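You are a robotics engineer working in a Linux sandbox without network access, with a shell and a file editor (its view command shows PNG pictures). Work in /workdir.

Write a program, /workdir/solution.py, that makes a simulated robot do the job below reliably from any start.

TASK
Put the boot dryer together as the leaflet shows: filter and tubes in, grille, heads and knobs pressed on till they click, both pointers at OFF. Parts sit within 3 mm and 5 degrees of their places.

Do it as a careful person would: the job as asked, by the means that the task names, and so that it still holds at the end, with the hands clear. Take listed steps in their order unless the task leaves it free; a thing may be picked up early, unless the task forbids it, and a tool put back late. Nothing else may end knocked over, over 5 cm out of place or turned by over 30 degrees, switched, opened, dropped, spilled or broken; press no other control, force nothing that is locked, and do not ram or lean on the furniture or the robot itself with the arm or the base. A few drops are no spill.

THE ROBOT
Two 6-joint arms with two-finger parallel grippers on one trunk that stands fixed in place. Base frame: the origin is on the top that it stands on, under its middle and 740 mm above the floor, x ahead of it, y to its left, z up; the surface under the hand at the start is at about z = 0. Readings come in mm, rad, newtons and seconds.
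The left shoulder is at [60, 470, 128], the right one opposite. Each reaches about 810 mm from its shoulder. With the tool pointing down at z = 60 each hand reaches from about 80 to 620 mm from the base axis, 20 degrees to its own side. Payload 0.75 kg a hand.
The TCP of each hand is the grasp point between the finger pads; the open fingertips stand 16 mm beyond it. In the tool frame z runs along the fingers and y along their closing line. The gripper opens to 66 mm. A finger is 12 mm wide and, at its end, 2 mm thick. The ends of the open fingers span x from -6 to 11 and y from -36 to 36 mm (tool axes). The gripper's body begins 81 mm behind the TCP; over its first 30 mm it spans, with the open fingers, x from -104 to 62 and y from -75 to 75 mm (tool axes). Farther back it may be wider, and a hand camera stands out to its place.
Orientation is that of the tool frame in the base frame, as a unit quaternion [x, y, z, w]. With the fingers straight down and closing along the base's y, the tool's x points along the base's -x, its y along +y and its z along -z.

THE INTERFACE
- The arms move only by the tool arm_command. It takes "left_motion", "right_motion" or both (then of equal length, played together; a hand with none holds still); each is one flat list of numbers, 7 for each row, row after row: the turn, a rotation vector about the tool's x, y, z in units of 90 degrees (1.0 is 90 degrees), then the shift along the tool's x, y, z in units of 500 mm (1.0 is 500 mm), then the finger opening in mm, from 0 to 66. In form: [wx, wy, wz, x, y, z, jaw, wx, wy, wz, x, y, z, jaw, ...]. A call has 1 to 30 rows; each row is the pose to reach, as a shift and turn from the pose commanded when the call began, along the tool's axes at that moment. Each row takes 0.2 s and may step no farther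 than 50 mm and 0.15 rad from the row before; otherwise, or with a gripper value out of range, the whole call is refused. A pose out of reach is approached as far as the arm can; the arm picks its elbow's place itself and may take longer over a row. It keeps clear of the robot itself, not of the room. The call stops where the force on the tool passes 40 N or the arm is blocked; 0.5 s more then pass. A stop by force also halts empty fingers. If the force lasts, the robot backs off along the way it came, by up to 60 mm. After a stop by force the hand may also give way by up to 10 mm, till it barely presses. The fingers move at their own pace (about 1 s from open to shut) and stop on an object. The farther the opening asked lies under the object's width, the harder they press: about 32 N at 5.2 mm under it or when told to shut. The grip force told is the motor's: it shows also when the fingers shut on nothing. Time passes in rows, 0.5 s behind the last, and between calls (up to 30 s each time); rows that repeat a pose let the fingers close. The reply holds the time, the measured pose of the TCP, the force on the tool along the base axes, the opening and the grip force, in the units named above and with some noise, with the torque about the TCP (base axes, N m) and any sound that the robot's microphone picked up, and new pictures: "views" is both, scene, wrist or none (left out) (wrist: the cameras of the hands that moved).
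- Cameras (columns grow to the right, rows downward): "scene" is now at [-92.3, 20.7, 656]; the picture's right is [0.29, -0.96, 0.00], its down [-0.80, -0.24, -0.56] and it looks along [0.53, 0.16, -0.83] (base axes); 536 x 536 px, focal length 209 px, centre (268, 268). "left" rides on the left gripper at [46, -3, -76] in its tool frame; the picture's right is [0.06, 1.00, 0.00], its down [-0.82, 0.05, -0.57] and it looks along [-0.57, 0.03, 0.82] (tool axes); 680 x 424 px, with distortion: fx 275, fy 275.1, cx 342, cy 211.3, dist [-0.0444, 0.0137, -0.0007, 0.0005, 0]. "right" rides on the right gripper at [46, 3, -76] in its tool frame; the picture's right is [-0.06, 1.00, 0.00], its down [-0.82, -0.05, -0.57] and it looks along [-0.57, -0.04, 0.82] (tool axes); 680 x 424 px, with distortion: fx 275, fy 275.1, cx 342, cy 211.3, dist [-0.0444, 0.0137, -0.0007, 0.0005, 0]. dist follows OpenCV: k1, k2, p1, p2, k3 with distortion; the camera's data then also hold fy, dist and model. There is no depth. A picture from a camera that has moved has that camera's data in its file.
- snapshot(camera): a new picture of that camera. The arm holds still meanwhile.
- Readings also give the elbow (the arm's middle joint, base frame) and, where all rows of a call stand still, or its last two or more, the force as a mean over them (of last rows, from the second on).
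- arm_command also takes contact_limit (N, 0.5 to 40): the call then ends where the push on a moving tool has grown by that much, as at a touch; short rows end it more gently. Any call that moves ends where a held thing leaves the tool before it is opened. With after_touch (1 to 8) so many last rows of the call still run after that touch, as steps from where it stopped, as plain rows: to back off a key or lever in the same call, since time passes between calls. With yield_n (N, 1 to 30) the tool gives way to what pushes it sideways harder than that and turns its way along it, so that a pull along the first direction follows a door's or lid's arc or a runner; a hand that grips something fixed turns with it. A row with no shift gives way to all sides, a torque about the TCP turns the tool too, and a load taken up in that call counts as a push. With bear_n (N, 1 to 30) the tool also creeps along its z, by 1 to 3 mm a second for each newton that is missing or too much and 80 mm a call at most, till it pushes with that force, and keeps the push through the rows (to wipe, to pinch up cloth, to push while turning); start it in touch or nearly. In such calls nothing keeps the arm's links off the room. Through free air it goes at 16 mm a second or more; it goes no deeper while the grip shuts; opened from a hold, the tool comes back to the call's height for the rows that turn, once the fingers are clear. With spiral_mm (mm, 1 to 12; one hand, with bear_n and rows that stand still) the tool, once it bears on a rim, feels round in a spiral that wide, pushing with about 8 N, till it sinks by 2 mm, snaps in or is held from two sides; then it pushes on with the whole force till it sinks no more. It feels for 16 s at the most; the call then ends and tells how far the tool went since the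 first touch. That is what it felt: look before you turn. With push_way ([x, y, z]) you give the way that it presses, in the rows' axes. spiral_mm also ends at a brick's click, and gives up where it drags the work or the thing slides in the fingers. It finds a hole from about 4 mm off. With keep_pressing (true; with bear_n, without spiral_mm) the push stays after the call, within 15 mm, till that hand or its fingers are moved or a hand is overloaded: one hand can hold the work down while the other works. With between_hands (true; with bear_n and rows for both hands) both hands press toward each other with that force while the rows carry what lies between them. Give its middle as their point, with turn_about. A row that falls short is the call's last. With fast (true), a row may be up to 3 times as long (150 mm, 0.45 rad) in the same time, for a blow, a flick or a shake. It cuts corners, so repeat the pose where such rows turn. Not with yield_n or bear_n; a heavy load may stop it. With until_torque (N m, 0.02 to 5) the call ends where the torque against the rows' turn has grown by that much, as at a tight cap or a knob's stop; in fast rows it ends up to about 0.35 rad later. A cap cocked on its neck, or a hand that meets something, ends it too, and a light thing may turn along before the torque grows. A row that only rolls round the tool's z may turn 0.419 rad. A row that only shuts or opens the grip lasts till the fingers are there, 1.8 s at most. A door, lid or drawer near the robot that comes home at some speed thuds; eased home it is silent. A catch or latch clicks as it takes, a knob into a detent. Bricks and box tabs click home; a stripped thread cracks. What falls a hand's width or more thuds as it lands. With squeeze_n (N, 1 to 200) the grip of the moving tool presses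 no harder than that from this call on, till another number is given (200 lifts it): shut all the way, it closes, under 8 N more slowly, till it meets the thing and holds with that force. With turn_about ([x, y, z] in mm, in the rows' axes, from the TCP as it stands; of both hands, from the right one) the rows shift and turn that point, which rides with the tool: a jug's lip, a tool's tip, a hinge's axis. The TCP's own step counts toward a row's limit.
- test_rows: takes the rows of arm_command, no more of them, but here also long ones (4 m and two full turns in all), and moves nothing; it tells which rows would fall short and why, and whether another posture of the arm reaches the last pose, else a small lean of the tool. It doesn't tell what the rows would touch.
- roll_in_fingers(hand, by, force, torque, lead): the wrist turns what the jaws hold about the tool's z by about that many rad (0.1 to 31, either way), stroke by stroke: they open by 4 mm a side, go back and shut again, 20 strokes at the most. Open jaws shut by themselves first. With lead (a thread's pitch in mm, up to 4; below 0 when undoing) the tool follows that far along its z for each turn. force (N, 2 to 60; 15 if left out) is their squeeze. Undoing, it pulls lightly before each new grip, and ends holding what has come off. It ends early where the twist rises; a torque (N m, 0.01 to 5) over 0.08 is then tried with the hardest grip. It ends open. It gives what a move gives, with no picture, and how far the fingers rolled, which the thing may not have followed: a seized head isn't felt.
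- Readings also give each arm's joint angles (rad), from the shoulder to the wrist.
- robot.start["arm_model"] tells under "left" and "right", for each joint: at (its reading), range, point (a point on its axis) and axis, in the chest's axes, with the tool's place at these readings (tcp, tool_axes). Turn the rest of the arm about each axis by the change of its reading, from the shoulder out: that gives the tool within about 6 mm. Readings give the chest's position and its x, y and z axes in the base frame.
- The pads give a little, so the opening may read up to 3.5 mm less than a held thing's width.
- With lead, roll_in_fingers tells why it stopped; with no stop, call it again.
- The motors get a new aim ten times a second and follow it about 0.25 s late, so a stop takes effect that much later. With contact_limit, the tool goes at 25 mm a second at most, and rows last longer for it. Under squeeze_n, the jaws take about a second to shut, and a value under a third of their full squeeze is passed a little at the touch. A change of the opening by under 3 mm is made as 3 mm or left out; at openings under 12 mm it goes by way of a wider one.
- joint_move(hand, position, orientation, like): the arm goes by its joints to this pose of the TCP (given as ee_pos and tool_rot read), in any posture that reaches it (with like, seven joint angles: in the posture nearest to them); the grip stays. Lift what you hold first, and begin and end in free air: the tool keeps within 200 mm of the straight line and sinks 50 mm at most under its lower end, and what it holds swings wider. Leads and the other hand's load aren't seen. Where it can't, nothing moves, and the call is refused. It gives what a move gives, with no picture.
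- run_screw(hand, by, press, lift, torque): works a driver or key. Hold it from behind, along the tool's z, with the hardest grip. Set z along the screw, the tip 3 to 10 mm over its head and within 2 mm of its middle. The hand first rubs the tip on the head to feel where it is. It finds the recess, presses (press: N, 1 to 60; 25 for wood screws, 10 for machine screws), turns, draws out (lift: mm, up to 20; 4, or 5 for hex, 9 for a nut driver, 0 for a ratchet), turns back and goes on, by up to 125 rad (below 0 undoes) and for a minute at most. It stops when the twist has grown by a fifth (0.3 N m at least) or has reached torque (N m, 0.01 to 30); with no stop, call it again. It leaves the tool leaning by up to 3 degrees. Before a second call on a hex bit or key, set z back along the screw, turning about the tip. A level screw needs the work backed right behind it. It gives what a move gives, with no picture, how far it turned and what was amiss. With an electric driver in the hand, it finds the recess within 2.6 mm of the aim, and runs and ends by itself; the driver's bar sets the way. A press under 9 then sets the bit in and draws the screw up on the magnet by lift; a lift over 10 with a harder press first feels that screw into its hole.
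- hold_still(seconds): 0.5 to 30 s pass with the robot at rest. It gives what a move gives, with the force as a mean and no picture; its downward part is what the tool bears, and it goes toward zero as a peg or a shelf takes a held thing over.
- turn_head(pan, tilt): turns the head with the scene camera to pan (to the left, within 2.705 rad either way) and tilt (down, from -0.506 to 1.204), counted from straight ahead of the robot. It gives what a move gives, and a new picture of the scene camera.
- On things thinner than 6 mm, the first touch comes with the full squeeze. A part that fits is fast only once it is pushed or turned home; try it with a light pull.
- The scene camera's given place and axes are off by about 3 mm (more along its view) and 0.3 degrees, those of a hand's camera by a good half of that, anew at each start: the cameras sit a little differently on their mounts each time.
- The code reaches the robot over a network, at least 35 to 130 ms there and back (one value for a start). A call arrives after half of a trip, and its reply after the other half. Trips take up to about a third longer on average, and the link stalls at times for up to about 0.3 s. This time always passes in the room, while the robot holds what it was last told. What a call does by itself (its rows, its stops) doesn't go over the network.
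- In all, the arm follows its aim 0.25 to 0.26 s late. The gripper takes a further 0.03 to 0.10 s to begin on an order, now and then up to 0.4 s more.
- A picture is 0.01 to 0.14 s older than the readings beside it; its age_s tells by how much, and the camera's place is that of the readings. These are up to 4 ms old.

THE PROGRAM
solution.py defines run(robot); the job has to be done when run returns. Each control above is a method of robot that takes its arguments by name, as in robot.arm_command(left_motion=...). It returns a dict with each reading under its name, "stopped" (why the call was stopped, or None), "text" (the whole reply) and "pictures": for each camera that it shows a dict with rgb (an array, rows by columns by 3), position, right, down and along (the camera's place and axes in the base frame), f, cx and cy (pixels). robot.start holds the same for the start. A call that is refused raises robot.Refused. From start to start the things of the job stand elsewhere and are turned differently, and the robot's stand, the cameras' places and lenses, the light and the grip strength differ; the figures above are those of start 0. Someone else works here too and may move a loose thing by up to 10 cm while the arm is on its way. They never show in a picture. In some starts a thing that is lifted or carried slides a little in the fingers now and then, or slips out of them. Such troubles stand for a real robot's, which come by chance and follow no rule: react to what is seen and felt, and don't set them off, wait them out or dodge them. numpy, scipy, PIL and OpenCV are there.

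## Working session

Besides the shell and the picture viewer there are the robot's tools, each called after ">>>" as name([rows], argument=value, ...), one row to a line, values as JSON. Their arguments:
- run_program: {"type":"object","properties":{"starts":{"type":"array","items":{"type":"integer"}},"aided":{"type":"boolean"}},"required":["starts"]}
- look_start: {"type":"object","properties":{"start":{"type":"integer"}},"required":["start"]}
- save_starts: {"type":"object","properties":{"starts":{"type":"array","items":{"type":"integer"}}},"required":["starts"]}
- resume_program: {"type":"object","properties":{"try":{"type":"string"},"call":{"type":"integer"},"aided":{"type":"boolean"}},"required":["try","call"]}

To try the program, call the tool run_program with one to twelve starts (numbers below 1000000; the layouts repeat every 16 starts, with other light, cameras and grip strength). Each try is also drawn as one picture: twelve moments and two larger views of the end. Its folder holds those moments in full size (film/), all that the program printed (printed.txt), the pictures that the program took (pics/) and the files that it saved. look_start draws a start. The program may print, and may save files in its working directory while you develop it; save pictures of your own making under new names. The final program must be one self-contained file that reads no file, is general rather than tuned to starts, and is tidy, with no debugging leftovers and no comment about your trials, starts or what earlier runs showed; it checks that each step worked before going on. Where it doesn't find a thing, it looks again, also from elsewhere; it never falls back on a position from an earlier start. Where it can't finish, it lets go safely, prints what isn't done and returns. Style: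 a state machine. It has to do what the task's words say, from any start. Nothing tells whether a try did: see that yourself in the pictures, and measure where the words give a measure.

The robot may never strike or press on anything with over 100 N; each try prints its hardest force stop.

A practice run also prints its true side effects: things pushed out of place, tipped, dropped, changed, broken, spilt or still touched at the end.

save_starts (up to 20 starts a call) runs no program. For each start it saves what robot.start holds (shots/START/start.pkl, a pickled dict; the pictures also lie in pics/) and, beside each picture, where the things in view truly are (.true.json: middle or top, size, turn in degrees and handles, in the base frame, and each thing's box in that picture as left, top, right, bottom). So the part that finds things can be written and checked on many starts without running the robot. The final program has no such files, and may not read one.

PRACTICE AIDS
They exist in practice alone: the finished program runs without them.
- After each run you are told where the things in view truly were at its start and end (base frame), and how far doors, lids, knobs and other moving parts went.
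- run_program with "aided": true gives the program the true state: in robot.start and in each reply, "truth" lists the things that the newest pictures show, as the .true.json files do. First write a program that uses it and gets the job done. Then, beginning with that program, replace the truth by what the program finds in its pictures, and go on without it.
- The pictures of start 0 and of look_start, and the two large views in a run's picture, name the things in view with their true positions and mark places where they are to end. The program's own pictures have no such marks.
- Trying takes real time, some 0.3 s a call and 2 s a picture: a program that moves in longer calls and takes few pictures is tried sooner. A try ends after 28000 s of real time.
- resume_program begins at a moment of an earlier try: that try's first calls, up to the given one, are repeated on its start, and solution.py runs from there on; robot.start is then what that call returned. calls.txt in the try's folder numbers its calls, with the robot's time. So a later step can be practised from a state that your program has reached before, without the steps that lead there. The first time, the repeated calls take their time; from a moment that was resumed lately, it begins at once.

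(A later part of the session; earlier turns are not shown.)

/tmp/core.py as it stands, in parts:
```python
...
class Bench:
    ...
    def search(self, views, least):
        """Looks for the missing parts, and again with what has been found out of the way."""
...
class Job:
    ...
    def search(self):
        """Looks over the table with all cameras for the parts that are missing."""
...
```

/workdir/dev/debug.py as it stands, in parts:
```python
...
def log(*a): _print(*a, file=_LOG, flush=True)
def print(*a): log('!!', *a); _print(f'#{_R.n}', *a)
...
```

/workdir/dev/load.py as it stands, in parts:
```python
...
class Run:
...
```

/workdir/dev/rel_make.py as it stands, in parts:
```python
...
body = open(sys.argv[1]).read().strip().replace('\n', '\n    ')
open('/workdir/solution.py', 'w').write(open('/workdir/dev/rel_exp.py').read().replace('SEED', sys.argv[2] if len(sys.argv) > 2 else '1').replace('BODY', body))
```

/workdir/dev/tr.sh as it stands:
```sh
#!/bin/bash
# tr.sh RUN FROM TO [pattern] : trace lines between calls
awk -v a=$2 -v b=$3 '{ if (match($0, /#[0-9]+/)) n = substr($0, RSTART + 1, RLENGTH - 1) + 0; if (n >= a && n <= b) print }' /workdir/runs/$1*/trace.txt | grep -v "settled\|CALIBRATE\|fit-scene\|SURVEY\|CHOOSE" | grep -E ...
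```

>>> run_program(starts=[46,34,36,40], aided=true)

```text
start 46: the program ran to its end; ended at 3250 s after 2314 calls; force stops 5, the hardest at 40 N; side effects: none; picture: runs/026_start46/film.png
truly, at the start (base frame, mm): dryer base middle [400.0, 113.0, 44.0], turned -91.0 degrees; air filter middle [146.0, 269.0, 11.0], turned -97.0 degrees; boot tube middle [339.0, 413.0, 83.0], turned 56.0 degrees; boot tube middle [449.0, 338.0, 83.0], turned 1.0 degrees; glove tube middle [271.0, 383.0, 55.0], turned 73.0 degrees; glove tube middle [227.0, 198.0, 55.0], turned 58.0 degrees; filter grille middle [256.0, 80.0, 14.0], turned 88.0 degrees; heat knob middle [98.0, -40.0, 11.0], turned 77.0 degrees; timer knob middle [165.0, -117.0, 11.0], turned -167.0 degrees; boot head middle [78.0, 184.0, 25.0], turned -8.0 degrees; boot head middle [35.0, 273.0, 25.0], turned -93.0 degrees; glove head middle [214.0, -53.0, 23.0], turned 14.0 degrees; glove head middle [124.0, 84.0, 23.0], turned -157.0 degrees
truly, at the end (base frame, mm): dryer base middle [400.0, 113.0, 44.0], turned -91.0 degrees; air filter middle [364.0, 114.0, 77.0], turned 158.0 degrees; boot tube middle [446.0, 172.0, 149.0], turned 38.0 degrees; boot tube middle [443.0, 52.0, 149.0], turned -22.0 degrees; glove tube middle [402.0, -11.0, 121.0], turned -20.0 degrees; glove tube middle [408.0, 237.0, 121.0], turned 91.0 degrees; filter grille middle [364.0, 114.0, 80.0], turned 58.0 degrees; heat knob middle [355.0, 182.0, 77.0], turned -92.0 degrees; timer knob middle [352.0, 46.0, 77.0], turned -91.0 degrees; boot head middle [446.0, 172.0, 240.0], turned -19.0 degrees; boot head middle [443.0, 52.0, 240.0], turned 55.0 degrees; glove head middle [408.0, 237.0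, 183.0], turned 54.0 degrees; glove head middle [402.0, -11.0, 183.0], turned 148.0 degrees
 can't get there in a straight line
#729 again: the left hand can't get there in a straight line
#775 again: the left hand can't get there in a straight line
#822 again: the left hand can't get there in a straight line
#864 again: the left hand can't get there in a straight line
#909 again: the left hand can't get there in a straight line
#994 again: the right hand can't get there in a straight line
#1035 tamp: the right arm was stopped: stopped in row 3 (right hand): the force on the tool passed its limit at 40 N (the readings are from after the stop); the commanded pose is now the measured one
#1082 again: the right hand can't get there in a straight line
#1128 again: the right hand can't get there in a straight line
#1153 tamp: the right arm was stopped: stopped in row 3 (right hand): the force on the tool passed its limit at 40 N (the readings are from after the stop); the commanded pose is now the measured one
#1200 again: the right hand can't get there in a straight line
#1245 again: the right hand can't get there in a straight line
#1293 again: the right hand can't get there in a straight line
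#1338 again: the right hand can't get there in a straight line
#1390 approach: the boot head isn't where it was
#1466 again: the fingers haven't closed on the boot head
#1522 again: the fingers haven't closed on the boot head
#1581 again: the fingers haven't closed on the boot head
#1635 again: the fingers haven't closed on the boot head
#1693 again: the fingers haven't closed on the boot head
#1749 again: the fingers haven't closed on the boot head
#1803 again: the fingers haven't closed on the boot head
#1897 again: the boot head isn't where it was
#1946 again: the left hand can't get there in a straight line
#1993 again: the left hand can't get there in a straight line
#2038 again: the left hand can't get there in a straight line
#2082 tamp: the left arm was stopped: stopped in row 3 (left hand): the force on the tool passed its limit at 40 N (the readings are from after the stop); the commanded pose is now the measured one
#2130 again: the left hand can't get there in a straight line
#2177 again: the left hand can't get there in a straight line
#2223 again: the left hand can't get there in a straight line
#2267 tamp: the left arm was stopped: stopped in row 3 (left hand): the force on the tool passed its limit at 40 N (the readings are from after the stop); the commanded pose is now the measured one
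#2314 The boot dryer is put together.
calls 2314 cpu 174

start 34: the program ran to its end; ended at 3426 s after 2464 calls; force stops 11, the hardest at 44 N; side effects: none; picture: runs/026_start34/film.png
truly, at the start (base frame, mm): dryer base middle [441.0, 57.0, 44.0], turned -86.0 degrees; air filter middle [182.0, 279.0, 11.0], turned 13.0 degrees; boot tube middle [374.0, 430.0, 83.0], turned -67.0 degrees; boot tube middle [498.0, 292.0, 83.0], turned -99.0 degrees; glove tube middle [363.0, 337.0, 55.0], turned -31.0 degrees; glove tube middle [412.0, 275.0, 55.0], turned -64.0 degrees; filter grille middle [123.0, 61.0, 14.0], turned 107.0 degrees; heat knob middle [287.0, -127.0, 11.0], turned 146.0 degrees; timer knob middle [143.0, -41.0, 11.0], turned 176.0 degrees; boot head middle [287.0, 102.0, 25.0], turned -26.0 degrees; boot head middle [249.0, 402.0, 25.0], turned 57.0 degrees; glove head middle [261.0, -199.0, 23.0], turned 70.0 degrees; glove head middle [246.0, 25.0, 23.0], turned 88.0 degrees; leaflet middle [670.0, 43.0, 133.0], turned -89.0 degrees
truly, at the end (base frame, mm): dryer base middle [440.0, 57.0, 44.0], turned -86.0 degrees; boot tube middle [489.0, 1.0, 149.0], turned 18.0 degrees; boot tube middle [481.0, 120.0, 149.0], turned -116.0 degrees; glove tube middle [454.0, -66.0, 121.0], turned -123.0 degrees; glove tube middle [436.0, 181.0, 121.0], turned -52.0 degrees; filter grille middle [404.0, 55.0, 80.0], turned 141.0 degrees; heat knob middle [390.0, 122.0, 77.0], turned -85.0 degrees; timer knob middle [399.0, -14.0, 77.0], turned -87.0 degrees; boot head middle [481.0, 120.0, 240.0], turned -112.0 degrees; boot head middle [489.0, 1.0, 240.0], turned -30.0 degrees; glove head middle [454.0, -66.0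, 183.0], turned 132.0 degrees; glove head middle [436.0, 181.0, 183.0], turned 161.0 degrees
e force on the tool passed its limit at 40 N (the readings are from after the stop); the commanded pose is now the measured one
#1343 again: the right hand can't get there in a straight line
#1381 tamp: the right arm was stopped: stopped in row 2 (right hand): the force on the tool passed its limit at 40 N (the readings are from after the stop); the commanded pose is now the measured one
#1423 tamp: the right arm was stopped: stopped in row 3 (right hand): the force on the tool passed its limit at 40 N (the readings are from after the stop); the commanded pose is now the measured one
#1468 again: the right hand can't get there in a straight line
#1515 again: the right hand can't get there in a straight line
#1537 tamp: the right arm was stopped: stopped in row 3 (right hand): the force on the tool passed its limit at 40 N (the readings are from after the stop); the commanded pose is now the measured one
#1579 again: the right hand can't get there in a straight line
#1676 again: the fingers haven't closed on the boot head
#1722 again: the left hand can't get there in a straight line
#1770 again: the left hand can't get there in a straight line
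#1816 again: the left hand can't get there in a straight line
#1862 again: the left hand can't get there in a straight line
#1888 tamp: the left arm was stopped: stopped in row 3 (left hand): the force on the tool passed its limit at 44 N (the readings are from after the stop); the commanded pose is now the measured one
#1914 tamp: the left arm was stopped: stopped in row 3 (left hand): the force on the tool passed its limit at 40 N (the readings are from after the stop); the commanded pose is now the measured one
#1964 again: the left hand can't get there in a straight line
#2012 again: the left hand can't get there in a straight line
#2037 tamp: the left arm was stopped: stopped in row 3 (left hand): the force on the tool passed its limit at 41 N (the readings are from after the stop); the commanded pose is now the measured one
#2129 again: the left hand can't get there in a straight line
#2176 again: the right hand can't get there in a straight line
#2224 again: the right hand can't get there in a straight line
#2271 again: the right hand can't get there in a straight line
#2318 again: the right hand can't get there in a straight line
#2367 again: the right hand can't get there in a straight line
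#2415 again: the right hand can't get there in a straight line
#2464 The boot dryer is put together.
calls 2464 cpu 176

start 36: the program ran to its end; ended at 2727 s after 1871 calls; force stops 0; side effects: none; picture: runs/026_start36/film.png
truly, at the start (base frame, mm): dryer base middle [432.0, 11.0, 44.0], turned -84.0 degrees; air filter middle [133.0, 246.0, 11.0], turned 25.0 degrees; boot tube middle [294.0, 461.0, 83.0], turned 109.0 degrees; boot tube middle [522.0, 313.0, 83.0], turned 80.0 degrees; glove tube middle [364.0, 336.0, 55.0], turned 16.0 degrees; glove tube middle [287.0, 258.0, 55.0], turned -5.0 degrees; filter grille middle [180.0, 57.0, 14.0], turned -147.0 degrees; heat knob middle [230.0, -156.0, 11.0], turned -29.0 degrees; timer knob middle [230.0, -260.0, 11.0], turned 176.0 degrees; boot head middle [279.0, 168.0, 25.0], turned -91.0 degrees; boot head middle [217.0, 318.0, 25.0], turned 156.0 degrees; glove head middle [49.0, -157.0, 23.0], turned -119.0 degrees; glove head middle [227.0, -31.0, 23.0], turned 169.0 degrees; leaflet middle [658.0, -47.0, 133.0], turned -89.0 degrees
truly, at the end (base frame, mm): dryer base middle [432.0, 11.0, 44.0], turned -84.0 degrees; boot tube middle [482.0, -44.0, 149.0], turned -175.0 degrees; boot tube middle [471.0, 75.0, 149.0], turned 54.0 degrees; glove tube middle [449.0, -112.0, 121.0], turned 98.0 degrees; glove tube middle [424.0, 135.0, 121.0], turned -47.0 degrees; filter grille middle [396.0, 7.0, 80.0], turned -159.0 degrees; heat knob middle [379.0, 74.0, 77.0], turned -85.0 degrees; timer knob middle [393.0, -61.0, 77.0], turned -85.0 degrees; boot head middle [482.0, -44.0, 240.0], turned -92.0 degrees; boot head middle [471.0, 75.0, 240.0], turned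 -93.0 degrees; glove head middle [449.0, -112.0, 183.0], turned 73.0 degrees; glove head middle [424.0, 135.0, 183.0], turned 139.0 degrees
hand can't get there in a straight line
#433 again: the right hand can't get there in a straight line
#485 again: the left hand can't get there in a straight line
#493 again: the left hand can't get there in a straight line
#501 again: the left hand can't get there in a straight line
#509 again: the left hand can't get there in a straight line
#517 again: the left hand can't get there in a straight line
#622 again: the left hand can't get there in a straight line
#632 again: the right hand can't get there in a straight line
#641 again: the right hand can't get there in a straight line
#650 again: the right hand can't get there in a straight line
#659 again: the right hand can't get there in a straight line
#710 again: the left hand can't get there in a straight line
#759 again: the left hand can't get there in a straight line
#805 again: the left hand can't get there in a straight line
#848 again: the left hand can't get there in a straight line
#891 again: the left hand can't get there in a straight line
#937 again: the left hand can't get there in a straight line
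#981 again: the left hand can't get there in a straight line
#1069 again: the right hand can't get there in a straight line
#1095 again: the right hand can't get there in a straight line
#1121 again: the right hand can't get there in a straight line
#1148 again: the right hand can't get there in a straight line
#1175 again: the right hand can't get there in a straight line
#1200 again: the right hand can't get there in a straight line
#1226 again: the right hand can't get there in a straight line
#1301 again: the boot head isn't where it was
#1346 again: the left hand can't get there in a straight line
#1393 again: the left hand can't get there in a straight line
#1441 again: the left hand can't get there in a straight line
#1487 again: the left hand can't get there in a straight line
#1534 again: the left hand can't get there in a straight line
#1581 again: the left hand can't get there in a straight line
#1673 again: the right hand can't get there in a straight line
#1700 again: the right hand can't get there in a straight line
#1727 again: the right hand can't get there in a straight line
#1754 again: the right hand can't get there in a straight line
#1782 again: the right hand can't get there in a straight line
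#1813 again: the right hand can't get there in a straight line
#1841 again: the right hand can't get there in a straight line
#1871 The boot dryer is put together.
calls 1871 cpu 189

start 40: the program ran to its end; ended at 1370 s after 803 calls; force stops 0; side effects: none; picture: runs/026_start40/film.png
truly, at the start (base frame, mm): dryer base middle [372.0, 100.0, 44.0], turned -82.0 degrees; air filter middle [63.0, 226.0, 11.0], turned -128.0 degrees; boot tube middle [258.0, 341.0, 20.0], turned -145.0 degrees; boot tube middle [433.0, 339.0, 83.0], turned 18.0 degrees; glove tube middle [324.0, 438.0, 16.0], turned -67.0 degrees; glove tube middle [364.0, 355.0, 55.0], turned -80.0 degrees; filter grille middle [81.0, 70.0, 14.0], turned -91.0 degrees; heat knob middle [121.0, -49.0, 11.0], turned -71.0 degrees; timer knob middle [215.0, -61.0, 11.0], turned 21.0 degrees; boot head middle [212.0, 236.0, 25.0], turned -80.0 degrees; boot head middle [215.0, 316.0, 25.0], turned -2.0 degrees; glove head middle [215.0, -221.0, 23.0], turned -143.0 degrees; glove head middle [201.0, 136.0, 23.0], turned 172.0 degrees; leaflet middle [619.0, 99.0, 133.0], turned -92.0 degrees
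truly, at the end (base frame, mm): dryer base middle [372.0, 100.0, 44.0], turned -82.0 degrees; air filter middle [337.0, 96.0, 77.0], turned -43.0 degrees; boot tube middle [427.0, 49.0, 149.0], turned -144.0 degrees; boot tube middle [409.0, 165.0, 149.0], turned 7.0 degrees; glove tube middle [401.0, -8.0, 133.0], turned -67.0 degrees; glove tube middle [361.0, 223.0, 121.0], turned -90.0 degrees; filter grille middle [337.0, 95.0, 80.0], turned -78.0 degrees; heat knob middle [318.0, 161.0, 77.0], turned -84.0 degrees; timer knob middle [336.0, 26.0, 77.0], turned -83.0 degrees; boot head middle [212.0, 236.0, 25.0], turned -80.0 degrees; boot head middle [215.0, 316.0, 25.0], turned -2.0 degrees; glove head middle [431.0, -208.0, 23.0], turned -106.0 degrees; glove head middle [410.0, 9.0, 192.0], turned 151.0 degrees
#250 again: the left hand can't get there in a straight line
#259 again: the left hand can't get there in a straight line
#268 again: the left hand can't get there in a straight line
#277 again: the left hand can't get there in a straight line
#286 again: the left hand can't get there in a straight line
#344 again: the left hand can't get there in a straight line
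#353 again: the right hand can't get there in a straight line
#362 again: the right hand can't get there in a straight line
#371 again: the right hand can't get there in a straight line
#380 again: the right hand can't get there in a straight line
#440 again: the left hand can't get there in a straight line
#449 again: the left hand can't get there in a straight line
#457 again: the left hand can't get there in a straight line
#465 again: the left hand can't get there in a straight line
#473 again: the left hand can't get there in a straight line
#558 again: the right hand can't get there in a straight line
#569 again: the left hand can't get there in a straight line
#578 again: the left hand can't get there in a straight line
#587 again: the left hand can't get there in a straight line
#596 again: the left hand can't get there in a straight line
#626 align: the right arm is held up
#635 align: the right arm is held up
#644 align: the right arm is held up
#711 again: the right hand can't get there in a straight line
#716 approach: the glove head isn't where it was
#762 carry: the glove tube isn't where it was
#768 carry: the glove tube isn't where it was
#774 carry: the glove tube isn't where it was
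#780 carry: the glove tube isn't where it was
#786 carry: the glove tube isn't where it was
#792 carry: the glove tube isn't where it was
#803 Not done: glove head, glove head, boot head, boot head
calls 803 cpu 122
```

```bash
cd /workdir; grep -h "REL" runs/026*/trace.txt | cut -c1-110 | awk '{$1=""; print}' | sort | uniq -c | sort -k3,4 | head -70; W=200 dev/tr.sh 026_start46 1015 1040 | head -30
```

```text
      1  REL boot head before -1 tilt 1 est 0.1 z 241.0 after 0 worst 4 BAD
      1  REL boot head before -1 tilt 1 est 0.1 z 242.0 after 3 worst 9 BAD
      1  REL boot head before -1 tilt 1 est 0.4 z 241.0 after 0 worst 0
      1  REL boot head before -1 tilt 1 est 0.4 z 241.0 after 1 worst 0
      1  REL boot head before -1 tilt 2 est 0.2 z 241.0 after 0 worst 4 BAD
      1  REL boot head before -1 tilt 2 est 0.2 z 241.0 after 0 worst 6 BAD
      1  REL boot tube before 0 tilt 0 est 0.0 z 149.0 after 0 worst 0
      1  REL boot tube before 0 tilt 0 est 0.2 z 149.0 after 0 worst 0
      1  REL boot tube before 0 tilt 0 est 0.3 z 149.0 after 0 worst 0
      1  REL boot tube before 1 tilt 0 est 0.2 z 149.0 after 0 worst 0
      2  REL boot tube before 0 tilt 0 est 0.1 z 149.0 after 0 worst 0
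      2  REL boot tube before 1 tilt 0 est 0.1 z 149.0 after 0 worst 0
      1  t=1033.0 cpu=103 RELEASE
      1  t=1116.3 cpu=103 RELEASE
      1  t=1046.6 cpu=104 RELEASE
      1  t=1034.1 cpu=119 RELEASE
      1  t=1414.3 cpu=121 RELEASE
      1  t=1571.4 cpu=125 RELEASE
      1  t=1183.3 cpu=129 RELEASE
      1  t=2338.5 cpu=146 RELEASE
      1  t=2120.1 cpu=147 RELEASE
      1  t=1641.6 cpu=149 RELEASE
      1  t=1947.5 cpu=162 RELEASE
      1  t=2666.5 cpu=163 RELEASE
      1  t=2953.9 cpu=166 RELEASE
      1  t=93.2 cpu=18 RELEASE
      1  t=98.8 cpu=18 RELEASE
      1  t=2451.7 cpu=180 RELEASE
      1  t=96.0 cpu=19 RELEASE
      1  t=171.0 cpu=21 RELEASE
      1  t=138.1 cpu=22 RELEASE
      1  t=172.6 cpu=23 RELEASE
      1  t=239.8 cpu=25 RELEASE
      1  t=199.0 cpu=26 RELEASE
      1  t=232.0 cpu=27 RELEASE
      1  t=319.8 cpu=29 RELEASE
      1  t=254.3 cpu=30 RELEASE
      1  t=314.0 cpu=31 RELEASE
      1  t=200.7 cpu=37 RELEASE
      1  t=322.2 cpu=37 RELEASE
      1  t=373.7 cpu=37 RELEASE
      1  t=370.6 cpu=39 RELEASE
      1  t=269.3 cpu=40 RELEASE
      1  t=333.1 cpu=44 RELEASE
      1  t=393.8 cpu=48 RELEASE
      1  t=508.2 cpu=54 RELEASE
      1  t=451.7 cpu=55 RELEASE
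      1  t=459.6 cpu=55 RELEASE
      1  t=528.2 cpu=55 RELEASE
      1  t=663.0 cpu=67 RELEASE
      1  t=619.0 cpu=70 RELEASE
      1  t=692.3 cpu=70 RELEASE
      1  t=685.5 cpu=80 RELEASE
      1  t=851.9 cpu=87 RELEASE
      1  t=766.5 cpu=88 RELEASE
      1  t=859.5 cpu=92 RELEASE
      1  t=823.4 cpu=94 RELEASE
      1  t=921.0 cpu=99 RELEASE
      1  REL glove head before -1 tilt 0 est 0.2 z 183.0 after 0 worst 0
      1  REL glove head before -1 tilt 0 est 3.3 z 183.0 after 0 worst 0
      1  REL glove head before -1 tilt 1 est 0.2 z 183.0 after 0 worst 0
      1  REL glove head before -1 tilt 1 est 0.3 z 206.0 after 18 worst 86 BAD
      1  REL glove head before -1 tilt 1 est 0.5 z 183.0 after 0 worst 0
      1  REL glove head before -1 tilt 1 est 0.8 z 184.0 after 0 worst 0
      1  REL glove head before -1 tilt 1 est 0.8 z 184.0 after 1 worst 0
      1  REL glove head before -1 tilt 2 est 0.5 z 184.0 after 0 worst 5 BAD
      1  REL glove tube before 0 tilt 0 est 0.4 z 121.0 after 0 worst 0
      1  REL glove tube before 1 tilt 1 est 0.4 z 121.0 after 0 worst 0
      1  REL glove tube before 2 tilt 0 est 0.8 z 121.0 after 0 worst 0
      1  REL glove tube before 2 tilt 0 est 1.9 z 121.0 after 0 worst 0
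 #1015 t=1453.7 arm_command {} | stops so far: 1, the hardest at 40 N
 #1015 push 24 h=-1.9 off [ 0.2 -1.3] F [ 0.3 2. 26.4] gap 0.0
 #1016 t=1454.9 arm_command {} | stops so far: 1, the hardest at 40 N
 #1016 push 28 h=-1.9 off [ 0.1 -1.4] F [ 3.5 5.2 33.3] gap 0.0
 #1017 t=1457.1 arm_command {} | stops so far: 1, the hardest at 40 N
 #1018 t=1458.5 arm_command {} | stops so far: 1, the hardest at 40 N
 #1019 t=1460.2 arm_command {'squeeze_n': 200} | stops so far: 1, the hardest at 40 N
#1019 VERIFY
 #1020 fit dryer base: m=0.80 n=87 s=0.38 d=[ 0. -0.3 0.1] [-0. -0. 0.1]
 #1020 fit glove head: m=0.92 n=136 s=0.47 d=[ 0. 0.6 -1.8] [-1.2 0.2 0. ]
 RESULT glove head@[405. -5.4 181.7] lean 1 yaw -55.1 rel [-0.3 0.4 -1.7] tamp turn 36.0 truth [403.0, -11.0, 183.0] yaw 148.0 tilt 0
#1020 TAMP
 #1021 t=1462.1 arm_command {'squeeze_n': 200} | stops so far: 1, the hardest at 40 N
 #1022 t=1463.3 arm_command {} | stops so far: 1, the hardest at 40 N
 #1023 t=1464.3 arm_command {} | stops so far: 1, the hardest at 40 N
 #1024 t=1465.4 arm_command {} | stops so far: 1, the hardest at 40 N
 #1024 push 0 h=-1.3 off [ 0.7 -0.5] F [3. 3.6 1.4] gap 0.0
 #1025 t=1466.4 arm_command {} | stops so far: 1, the hardest at 40 N
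 #1025 push 0 h=-1.3 off [1.7 1. ] F [3.6 4.7 6.5] gap 0.0
 #1026 t=1467.4 arm_command {} | stops so far: 1, the hardest at 40 N
 #1026 push 4 h=-1.8 off [ 0.6 -0.1] F [-0.1 -1. 5.2] gap 0.0
 #1027 t=1468.7 arm_command {} | stops so far: 1, the hardest at 40 N
 #1027 push 7 h=-1.8 off [ 0.6 -0. ] F [-0.2 -1.5 8.4] gap 0.0
 #1028 t=1469.8 arm_command {} | stops so far: 1, the hardest at 40 N
 #1028 push 10 h=-1.8 off [ 0.1 -0.7] F [-1.9 -1.6 9.8] gap 0.0
 #1029 t=1471.1 arm_command {} | stops so far: 1, the hardest at 40 N
 #1029 push 14 h=-1.9 off [ 0. -0.3] F [ 0.2 -0.7 14.5] gap 0.0
 #1030 t=1472.3 arm_command {} | stops so far: 1, the hardest at 40 N
 #1030 push 18 h=-1.9 off [ 0.6 -0.1] F [ 2.1 2. 21.5] gap 0.0
 #1031 t=1473.5 arm_command {} | stops so far: 1, the hardest at 40 N
```

```bash
cd /workdir; W=200 dev/tr.sh 026_start40 596 770 | grep -v "push\|dryer base" | head -70
```

```text
 #596 fit boot tube: m=0.91 n=338 s=0.58 d=[-0.1 0.5 0.7] [ 0.1 -0. 0. ]
 RESULT boot tube@[426.2 43.7 149.1] lean 0 yaw 2.3 rel [-0.5 -0. 0.7] again turn 84.9 truth [425.0, 46.0, 149.0] yaw -144.0 tilt 0
#596 TAKE
!! again: the left hand can't get there in a straight line
#596 RECOVER
#600 APPROACH left boot tube@[426.2 43.7 149.1] lean 0 yaw 2.3 tilt 20 aside=False
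 #603 fit boot tube: m=0.88 n=338 s=0.56 d=[-0.2 -0. 0.1] [-0. -0. -0.]
#604 VERIFY
 #605 fit boot tube: m=0.88 n=338 s=0.57 d=[-0.1 0.5 0.7] [ 0.1 -0. 0. ]
 RESULT boot tube@[426.1 43.7 149.1] lean 0 yaw 2.3 rel [-0.4 -0. 0.7] survey turn 84.9 truth [425.0, 46.0, 149.0] yaw -144.0 tilt 0
#608 APPROACH right glove head@[203.8 135.1 23. ] lean 0 yaw 0.0 tilt 20 aside=False
 #611 fit glove head: m=0.86 n=137 s=0.40 d=[-1.4 -1.6 -3.3] [-0.6 0.2 -0. ]
#612 TAKE
 #614 fit glove head: m=0.86 n=136 s=0.39 d=[0.4 0.5 1.1] [-0.1 0. 0. ]
#619 LIFT
 #621 fit glove head: m=0.49 n=77 s=0.19 d=[ 1. 0.6 -2. ] [ 2.4 -1. 0. ]
 #621 fit glove head: m=0.40 n=77 s=0.15 d=[-0.3 -1. 0.4] [-0.7 0.5 0. ]
 pads in part [-0. 2.3 27.4] gap 40.2 glove head@[202.6 131.3 53. ] lean 1 yaw -0.2 truth [202.0, 134.0, 31.0] yaw 174.0 tilt 2
#621 CARRY
 #624 fit glove head: m=0.63 n=79 s=0.30 d=[ 0.2 0.3 -1.1] [-1.1 0.1 0. ]
 #624 fit glove head: m=0.62 n=80 s=0.31 d=[ 0.3 0.4 -1.4] [-1.4 -0.2 -0. ]
 pads in part [-0.3 1.4 28.5] gap 40.2 glove head@[434.6 -58.3 218.7] lean 2 yaw -22.7 truth [434.0, -57.0, 196.0] yaw 151.0 tilt 4
 #624 fit glove tube: m=0.92 n=327 s=0.58 d=[-0.4 0.2 2.2] [ 0.1 0. -0. ]
#624 ALIGN
!! align: the right arm is held up
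#626 RECOVER
#631 CARRY
 #633 fit glove head: m=0.51 n=82 s=0.23 d=[ 0.8 -0.8 -1.7] [ 0.6 -0.7 0. ]
 #633 fit glove head: m=0.48 n=109 s=0.20 d=[ 1.2 -1.5 -8.3] [-15.2 5.4 0.2]
 pads in part [-0.7 2.5 30.2] gap 40.2 glove head@[432.7 -59. 218.2] lean 1 yaw -22.6 truth [433.0, -57.0, 195.0] yaw 151.0 tilt 5
 #633 fit glove tube: m=0.92 n=326 s=0.56 d=[-0.6 -0.6 1.9] [ 0.1 -0. -0. ]
#633 ALIGN
!! align: the right arm is held up
#635 RECOVER
#640 CARRY
 #642 fit glove head: m=0.58 n=85 s=0.23 d=[-0.1 -0.9 -1.9] [-1.2 0.2 0. ]
 #642 fit glove head: m=0.59 n=82 s=0.25 d=[ 0.5 0.4 -1.1] [-0.5 -1.4 -0. ]
 pads in part [-0.7 2.8 32.2] gap 40.2 glove head@[431.9 -57.6 218.3] lean 2 yaw -22.4 truth [433.0, -55.0, 197.0] yaw 151.0 tilt 5
 #642 fit glove tube: m=0.91 n=325 s=0.58 d=[-0.5 -0.4 1.5] [ 0.1 0. -0. ]
#642 ALIGN
!! align: the right arm is held up
#644 RECOVER
#648 CARRY
 #651 fit glove head: m=0.50 n=84 s=0.22 d=[ 0.5 0.5 -1.1] [ 1.5 -0.8 -0. ]
 #651 fit glove head: m=0.64 n=111 s=0.24 d=[ 1.4 -0. -21.6] [-5.6 0. 0.1]
 pads in part [-2.1 -2.4 53.8] gap 40.2 glove head@[359.1 7.7 197. ] lean 6 yaw -22.5 truth [358.0, 9.0, 198.0] yaw 151.0 tilt 5
 #651 fit glove tube: m=0.88 n=328 s=0.52 d=[-0.6 -1.4 1.3] [ 0.1 -0.1 -0. ]
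#651 ALIGN
 #654 fit glove head: m=0.86 n=108 s=0.46 d=[0.1 0.2 0.2] [ 1.7 -1.4 -0.1]
 #654 fit glove head: m=0.87 n=107 s=0.48 d=[0.1 0.2 0.2] [ 1.6 -1.6 -0. ]
 pads in part [-0.9 -1.1 53.7] gap 40.2 glove head@[391.7 -26. 211.1] lean 2 yaw -22.6 truth [391.0, -25.0, 212.0] yaw 151.0 tilt 3
 #654 fit glove tube: m=0.85 n=74 s=0.43 d=[ 0.1 -0.1 0.1] [-0. -0. 0.]
#660 PRESS
 #684 fit glove head: m=0.84 n=102 s=0.26 d=[-0.2 6.4 5.2] [ 7.2 0.2 -0.4]
 #684 fit glove head: m=0.92 n=99 s=0.45 d=[-0.4 6.3 5.6] [ 7.8 0.8 -0.5]
 pads in part [-1.1 -0.8 48.6] gap 40.2 glove head@[392.4 -27.2 187.3] lean 7 yaw -23.1 truth [391.0, -26.0, 188.0] yaw 150.0 tilt 8
 #684 fit glove tube: m=1.00 n=32 s=0.45 d=[ 0.4 -0.1 0.1] [-0. -0.1 -0. ]
#684 ALIGN
 #687 fit glove head: m=0.89 n=99 s=0.47 d=[-0. 0.1 -0. ] [ 0.2 0.2 -0. ]
 #687 fit glove head: m=0.88 n=99 s=0.47 d=[-0. 0.1 -0. ] [ 0.2 0.2 -0. ]
 pads in part [-1.2 -0.6 48.7] gap 40.2 glove head@[393.8 -23.2 208.8] lean 0 yaw -22.4 truth [393.0, -22.0, 209.0] yaw 151.0 tilt 1
 #687 fit glove tube: m=0.44 n=85 s=0.22 d=[ 1.6 -1.1 -0. ] [-0.1 -0.3 0. ]
#693 PRESS
 #696 fit glove head: m=0.92 n=100 s=0.48 d=[-0.1 -0.1 0. ] [-0.1 0.2 -0. ]
 #696 fit glove head: m=0.92 n=100 s=0.48 d=[-0.1 -0.1 0. ] [-0.1 0.2 -0. ]
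 pads in part [-1.3 -0.6 48.6] gap 40.2 glove head@[393.5 -24.6 208. ] lean 0 yaw -22.5 truth [393.0, -23.0, 208.0] yaw 151.0 tilt 1
 #696 fit glove tube: m=0.60 n=55 s=0.27 d=[0.1 0.8 0.1] [ 0.2 -0.1 -0. ]
#696 ALIGN
 #699 fit glove head: m=0.94 n=100 s=0.48 d=[ 0. -0. 0.] [-0. -0. -0.]
 #699 fit glove head: m=0.94 n=100 s=0.48 d=[ 0. -0.1 0. ] [-0. -0.1 0. ]
```

```bash
cd /workdir; cat > /tmp/c.py <<'E'
import sys, re, glob; sys.path.insert(0,'/workdir/dev')
from load import *
for d in sorted(glob.glob('/workdir/runs/026*')):
    R = Run(os.path.basename(d))
    for l in open(d + '/trace.txt'):
        if ' REL ' in l and 'head' in l:
            n = int(l.split()[0][1:]); print(d[-7:], l.strip()[:90])
            if 'BAD' in l:
                ref = None
                for k in range(n - 4, n + 3):
                    T = [o for o in R.log[k][2].get('truth', []) if re.search('tube|dryer|head', o['name']) and o['centre'][2] > 40]
                    if ref is None: ref = T
                    out = []
                    for o in T:
                        p = min(ref, key=lambda p: np.abs(np.subtract(p['centre'], o['centre'])).sum()); dd = np.subtract(o['centre'], p['centre'])
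                        if np.abs(dd).sum() > 0 or o['tilt']: out.append(f"{o['name'][0]}{o['name'].split()[1][0]}{dd.astype(int).tolist()}t{o['tilt']}")
                    print('     ', k, R.log[k][0][:4], ' '.join(out))
E
python3 /tmp/c.py; W=200 dev/tr.sh 026_start40 660 716 | grep -v "dryer base\|fit glove head" | cut -c1-130
```

```text
start34 #664 REL glove head before -1 tilt 1 est 0.2 z 183.0 after 0 worst 0
start34 #677 REL glove head before -1 tilt 1 est 0.5 z 183.0 after 0 worst 0
start34 #1104 REL glove head before -1 tilt 1 est 0.8 z 184.0 after 0 worst 0
start34 #1668 REL boot head before -1 tilt 2 est 0.2 z 241.0 after 0 worst 4 BAD
      1664 arm_ bt[0, 0, 0]t2 bh[0, 0, 0]t2
      1665 arm_ bt[0, 0, 0]t2 bh[1, -1, 1]t2
      1666 arm_ bt[2, -1, 0]t0 bh[6, -3, 0]t0
      1667 arm_ bt[2, -1, 0]t0 bh[5, -3, 0]t0
      1668 arm_ bt[2, -1, 0]t0 bh[5, -3, 0]t0
      1669 snap bt[2, -1, 0]t0 bh[5, -3, 0]t0
      1670 arm_ bt[2, -1, 0]t0 bh[5, -3, 0]t0
start34 #2128 REL boot head before -1 tilt 1 est 0.4 z 241.0 after 0 worst 0
start36 #709 REL glove head before -1 tilt 0 est 3.3 z 183.0 after 0 worst 0
start36 #1068 REL glove head before -1 tilt 2 est 0.5 z 184.0 after 0 worst 5 BAD
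      1064 arm_ gt[0, 0, 0]t3 gh[0, 0, 0]t2
      1065 arm_ gt[0, 0, 0]t3 gh[0, -1, 0]t2
      1066 arm_ gt[2, 2, -1]t0 gh[4, 3, -1]t0
      1067 arm_ gt[2, 2, -1]t0 gh[4, 3, -1]t0
      1068 arm_ gt[2, 2, -1]t0 gh[4, 3, -1]t0
      1069 snap gt[2, 2, -1]t0 gh[4, 3, -1]t0
      1070 arm_ gt[2, 2, -1]t0 gh[4, 3, -1]t0
start36 #1298 REL boot head before -1 tilt 1 est 0.1 z 241.0 after 0 worst 4 BAD
      1294 arm_ bt[0, 0, 0]t2 bh[0, 0, 0]t1
      1295 arm_ bt[0, 0, 0]t2 bh[0, 1, 0]t1
      1296 arm_ bt[2, -2, 0]t0 bh[4, -3, -1]t0
      1297 arm_ bt[2, -2, 0]t0 bh[4, -3, -1]t0
      1298 arm_ bt[2, -2, 0]t0 bh[4, -3, -1]t0
      1299 snap bt[2, -2, 0]t0 bh[4, -3, -1]t0
      1300 arm_ bt[2, -2, 0]t0 bh[4, -3, -1]t0
start36 #1672 REL boot head before -1 tilt 2 est 0.2 z 241.0 after 0 worst 6 BAD
      1668 arm_ bt[0, 0, 0]t2 bh[0, 0, 0]t2
      1669 arm_ bt[0, 0, 0]t2 bh[0, 0, 1]t2
      1670 arm_ bt[2, 2, 0]t0 bh[5, 4, 0]t0
      1671 arm_ bt[2, 2, 0]t0 bh[4, 4, 0]t0
      1672 arm_ bt[2, 2, 0]t0 bh[4, 4, 0]t0
      1673 snap bt[2, 2, 0]t0 bh[4, 4, 0]t0
      1674 arm_ bt[2, 2, 0]t0 bh[4, 4, 0]t0
start40 #710 REL glove head before -1 tilt 1 est 0.3 z 206.0 after 18 worst 86 BAD
      706 arm_ gt[0, 0, 0]t2 gh[0, 0, 0]t1
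      707 arm_ gt[0, 0, 0]t2 gh[0, 0, 1]t1
      708 arm_ bt[2, 3, 0]t3 gt[11, 19, -10]t19 gh[21, 34, -13]t18
      709 arm_ bt[2, 3, 0]t3 gt[11, 19, -10]t19 gh[21, 34, -13]t18
      710 arm_ bt[2, 3, 0]t3 gt[11, 19, -10]t19 gh[21, 34, -13]t18
      711 snap bt[2, 3, 0]t3 gt[11, 19, -10]t19 gh[21, 34, -13]t18
      712 arm_ bt[2, 3, 0]t3 gt[11, 19, -10]t19 gh[21, 34, -13]t18
start46 #593 REL glove head before -1 tilt 1 est 0.8 z 184.0 after 1 worst 0
start46 #993 REL glove head before -1 tilt 0 est 0.2 z 183.0 after 0 worst 0
start46 #1459 REL boot head before -1 tilt 1 est 0.4 z 241.0 after 1 worst 0
start46 #1894 REL boot head before -1 tilt 1 est 0.1 z 242.0 after 3 worst 9 BAD
      1890 arm_ bt[0, 0, 0]t3 bh[0, 0, 0]t1
      1891 arm_ bt[0, 0, 0]t3 bh[-1, 0, 0]t1
      1892 arm_ bt[1, -4, 0]t1 bh[4, -7, -1]t3
      1893 arm_ bt[2, -3, 0]t0 bh[4, -6, -1]t3
      1894 arm_ bt[2, -3, 0]t0 bh[4, -6, -1]t3
      1895 snap bt[2, -3, 0]t0 bh[4, -6, -1]t3
      1896 arm_ bt[2, -3, 0]t0 bh[4, -6, -1]t3
#660 PRESS
 #661 push 0 h=15.1 off [ 0.1 -0.1] F [4.2 7.1 3.1] gap 40.2
 #662 push 0 h=12.5 off [-0.4 -0.3] F [4.9 7.1 2.2] gap 40.2
 #663 push 0 h=10.2 off [-0.1 -0.2] F [4.8 7.7 2.3] gap 40.2
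 #664 push 0 h=9.2 off [0.3 0.3] F [4.4 6.3 3.3] gap 40.2
 #665 push 0 h=9.1 off [0.4 0.6] F [4.1 6.8 3.3] gap 40.2
 #666 push 4 h=8.8 off [0. 0.1] F [3.4 5.5 2.4] gap 40.2
 #667 push 7 h=8.0 off [-1. -1.1] F [4.4 5.9 7.4] gap 40.2
 #668 push 6 h=8.0 off [-1. -1.2] F [4. 5.1 6.5] gap 40.2
 #669 push 10 h=5.4 off [-2.4 -2.7] F [0.7 1. 3.7] gap 40.2
 #670 push 7 h=5.3 off [-2.7 -3. ] F [0.4 0.8 3.6] gap 40.2
 #671 push 11 h=3.6 off [-1.5 -1.8] F [2.2 2. 7.1] gap 40.2
 #672 push 9 h=3.6 off [-1.8 -2. ] F [1.7 0.2 5.8] gap 40.2
 #673 push 12 h=2.9 off [-2. -2.7] F [-1. -0.4 7.8] gap 40.2
 #674 push 16 h=2.7 off [-1.8 -2.1] F [ 2.4 3.6 13.4] gap 40.2
 #675 push 19 h=2.5 off [-2.4 -2.9] F [ 2.3 3.2 17.7] gap 40.2
 #676 push 23 h=2.2 off [-3. -3.7] F [-0.3 0.4 17.5] gap 40.2
 #677 push 26 h=1.8 off [-2.7 -4.4] F [ 0.7 0.4 20.6] gap 40.2
 #678 push 30 h=1.4 off [-2.7 -4.4] F [ 2. 0.5 24. ] gap 40.2
 #679 push 33 h=-1.0 off [-2.8 -6.2] F [ 1. 0. 25.9] gap 40.2
 #680 push 31 h=-1.4 off [-2.7 -6.4] F [ 0.6 0.8 25.6] gap 40.2
 #681 push 34 h=-2.5 off [-2.1 -5.7] F [ 3.9 3.8 32. ] gap 40.2
 #682 push 33 h=-2.7 off [-2. -5.7] F [ 2.1 2.2 30.4] gap 40.2
 pads in part [-1.1 -0.8 48.6] gap 40.2 glove head@[392.4 -27.2 187.3] lean 7 yaw -23.1 truth [391.0, -26.0, 188.0] yaw 150.0 tilt
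 #684 fit glove tube: m=1.00 n=32 s=0.45 d=[ 0.4 -0.1 0.1] [-0. -0.1 -0. ]
#684 ALIGN
 pads in part [-1.2 -0.6 48.7] gap 40.2 glove head@[393.8 -23.2 208.8] lean 0 yaw -22.4 truth [393.0, -22.0, 209.0] yaw 151.0 tilt
 #687 fit glove tube: m=0.44 n=85 s=0.22 d=[ 1.6 -1.1 -0. ] [-0.1 -0.3 0. ]
#693 PRESS
 #694 push 0 h=22.8 off [0.1 0.5] F [ 1.4 3. 17.5] gap 40.2
 pads in part [-1.3 -0.6 48.6] gap 40.2 glove head@[393.5 -24.6 208. ] lean 0 yaw -22.5 truth [393.0, -23.0, 208.0] yaw 151.0 tilt
 #696 fit glove tube: m=0.60 n=55 s=0.27 d=[0.1 0.8 0.1] [ 0.2 -0.1 -0. ]
#696 ALIGN
 pads in part [-1.3 -0.6 48.6] gap 40.2 glove head@[392.6 -23.9 207.9] lean 1 yaw -22.6 truth [392.0, -23.0, 208.0] yaw 151.0 tilt
 #699 fit glove tube: m=0.68 n=57 s=0.24 d=[-0.4 -0.5 -0. ] [-0. 0. 0.]
#705 PRESS
 #706 t=1116.3 arm_command {} | heard: snap
 #706 push 0 h=20.4 off [-1.4 -0.7] F [ 3.8 4.1 16.6] gap 40.2
#706 RELEASE
 #710 REL glove head before -1 tilt 1 est 0.3 z 206.0 after 18 worst 86 BAD
#710 VERIFY
 RESULT glove head@[393.2 -24.7 184.5] lean 0 yaw -22.7 rel [0. 0. 0.] again turn 59.8 truth [410.0, 9.0, 192.0] yaw 151.0 tilt 18
#711 TAKE
!! again: the right hand can't get there in a straight line
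#711 RECOVER
#714 APPROACH right glove head@[393.2 -24.7 184.5] lean 0 yaw -22.7 tilt 20 aside=False
 lost glove head@[393.2 -24.7 184.5] lean 0 yaw -22.7
!! approach: the glove head isn't where it was
#716 RECOVER
```

```bash
cd /workdir; cat > /tmp/c.py <<'E'
import sys, re, glob; sys.path.insert(0,'/workdir/dev')
from load import *
R = Run('026_start40')
for k in range(615, 625):
    r = R.log[k][2]
    if 'clock' in r: print(k, {a: b for a, b in R.log[k][1].items() if 'motion' not in a}, r['right_ee_pos'], r['right_finger_gap'], r['right_gripper_force'], r['right_contact_force'], [o['centre'] for o in r.get('truth', []) if o['name'] == 'glove head'])
E
python3 /tmp/c.py; grep -h "pads in part" runs/01[3-9]*/trace.txt runs/026*/trace.txt | wc -l; python3 - <<'E'
import glob, re, numpy as np
for f in sorted(glob.glob('/workdir/runs/01[2-9]*/trace.txt') + glob.glob('/workdir/runs/026*/trace.txt')):
    state = None; prev = None
    for l in open(f):
        m = re.match(r'#(\d+) t=\S+ cpu=\S+ ([A-Z_]+)', l)
        if m: state, n = m.group(2), m.group(1)
        if state == 'TAKE': prev = None
        m = re.search(r'pads in part \[(.*?)\] gap \S+ (.*)@\[(.*?)\].*truth \[(.*?)\]', l)
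        if m:
            p = np.array(m.group(1).split(), float); e = np.array(m.group(3).split(), float) - np.array(m.group(4).split(','), float)
            if state in ('LIFT', 'CARRY', 'ALIGN') and (abs(e[2]) > 5 or (prev is not None and np.linalg.norm(p - prev) > 4)): print(f.split('/')[-2], n, state, m.group(2), p, 'prev', prev, 'err', e.round())
            prev = p
E
```

```text
615 {} [191.2, 131.4, 53.5] 65.9 0.1 [-1.3, -7.3, -0.4] [[215.0, -221.0, 23.0], [201.0, 136.0, 23.0]]
616 {} [190.3, 132.8, 54.4] 65.9 0.0 [-1.4, -3.4, 0.4] [[215.0, -221.0, 23.0], [201.0, 136.0, 23.0]]
617 {} [194.2, 136.9, 39.7] 65.9 0.0 [-1.2, -7.0, -0.6] [[215.0, -221.0, 23.0], [201.0, 136.0, 23.0]]
618 {} [194.1, 140.5, 29.6] 65.9 0.1 [-1.6, -7.2, -0.2] [[215.0, -221.0, 23.0], [201.0, 136.0, 23.0]]
619 {'squeeze_n': 200} [194.2, 142.1, 30.0] 40.6 32.6 [-0.2, -6.1, -0.2] [[215.0, -221.0, 23.0], [202.0, 137.0, 23.0]]
620 {} [193.5, 139.7, 62.9] 40.2 32.2 [0.0, 0.5, -2.9] [[215.0, -221.0, 23.0], [202.0, 134.0, 31.0]]
622 {} [423.7, -46.2, 235.2] 40.2 31.8 [1.7, 0.6, 1.9] [[215.0, -221.0, 23.0], [428.0, -52.0, 202.0]]
623 {} [429.7, -51.2, 229.6] 40.2 31.9 [-0.5, -0.5, 0.3] [[215.0, -221.0, 23.0], [434.0, -57.0, 196.0]]
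1714
013_start21 300 CARRY glove tube [-2.1 -0.3 77.9] prev [-2.1 -0.3 77.9] err [ 10.  -3. -20.]
013_start21 308 CARRY glove tube [-2.1 -0.3 77.9] prev [-2.1 -0.3 77.9] err [ 8. -2. 45.]
013_start21 310 ALIGN glove tube [-2.1 -0.3 77.9] prev [-2.1 -0.3 77.9] err [ 9. -2. 45.]
013_start21 319 CARRY glove tube [-2.1 -0.3 77.9] prev [-2.1 -0.3 77.9] err [ 9. -2. 45.]
013_start21 321 ALIGN glove tube [-2.1 -0.3 77.9] prev [-2.1 -0.3 77.9] err [10. -2. 45.]
013_start21 330 CARRY glove tube [-2.1 -0.3 77.9] prev [-2.1 -0.3 77.9] err [ 9. -3. 45.]
013_start21 332 ALIGN glove tube [-2.1 -0.3 77.9] prev [-2.1 -0.3 77.9] err [10. -3. 45.]
013_start21 341 CARRY glove tube [-2.1 -0.3 77.9] prev [-2.1 -0.3 77.9] err [ 8. -1. 45.]
013_start21 343 ALIGN glove tube [-2.1 -0.3 77.9] prev [-2.1 -0.3 77.9] err [ 9. -2. 45.]
013_start21 352 CARRY glove tube [-2.1 -0.3 77.9] prev [-2.1 -0.3 77.9] err [ 9. -2. 45.]
013_start21 354 ALIGN glove tube [-2.1 -0.3 77.9] prev [-2.1 -0.3 77.9] err [11. -3. 45.]
013_start21 363 CARRY glove tube [-2.1 -0.3 77.9] prev [-2.1 -0.3 77.9] err [10. -2. 45.]
013_start21 365 ALIGN glove tube [-2.1 -0.3 77.9] prev [-2.1 -0.3 77.9] err [10. -2. 45.]
013_start21 374 CARRY glove tube [-2.1 -0.3 77.9] prev [-2.1 -0.3 77.9] err [ 8. -1. 45.]
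013_start21 376 ALIGN glove tube [-2.1 -0.3 77.9] prev [-2.1 -0.3 77.9] err [ 9. -3. 44.]
014_start18 448 ALIGN glove head [-2.2 -1.7 31.4] prev [-2.3 -2.1 25.5] err [ 4.  2. -0.]
014_start26 253 CARRY glove tube [-0.  -1.3 82.7] prev [-0.5 -1.2 76.8] err [1. 2. 1.]
015_start27 434 CARRY timer knob [ 5.2  2.2 21.3] prev [-1.8  4.3 19.3] err [4. 5. 0.]
015_start27 436 ALIGN timer knob [ 9.8  4.1 21.3] prev [ 5.2  2.2 21.3] err [-1. -4. -4.]
015_start27 448 CARRY timer knob [ 9.7  3.7 20. ] prev [ 9.8  4.1 21.3] err [ 1. -3. -8.]
015_start27 456 CARRY timer knob [ 5.8  3.3 24. ] prev [ 9.7  3.7 20. ] err [-6. -0. -2.]
015_start27 535 ALIGN timer knob [ 4.   3.  25.4] prev [ 4.2  3.  25.5] err [-3. -1.  7.]
018_start37 32 CARRY air filter [-1.4 -2.7 24.8] prev [-1.  -2.7 19.7] err [10.  9. -1.]
019_start40 423 CARRY glove head [-0.1  2.4 29.1] prev [-0.6  1.  24.5] err [ 1. -2.  2.]
019_start42 143 ALIGN filter grille [-8.9 13.  25.1] prev [-8.7 12.6 24.5] err [ 12.  -9. -21.]
019_start44 99 CARRY filter grille [ 0.3  1.5 21.8] prev [ 0.2  1.6 17.3] err [2. 4. 0.]
026_start40 221 CARRY glove tube [-0.5  3.1 77.7] prev [-5.3  4.4 79.8] err [ 2. -2.  0.]
026_start40 619 LIFT glove head [-0.   2.3 27.4] prev None err [ 1. -3. 22.]
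026_start40 621 CARRY glove head [-0.3  1.4 28.5] prev [-0.   2.3 27.4] err [ 1. -1. 23.]
026_start40 631 CARRY glove head [-0.7  2.5 30.2] prev [-0.3  1.4 28.5] err [-0. -2. 23.]
026_start40 640 CARRY glove head [-0.7  2.8 32.2] prev [-0.7  2.5 30.2] err [-1. -3. 21.]
026_start40 648 CARRY glove head [-2.1 -2.4 53.8] prev [-0.7  2.8 32.2] err [ 1. -1. -1.]
```

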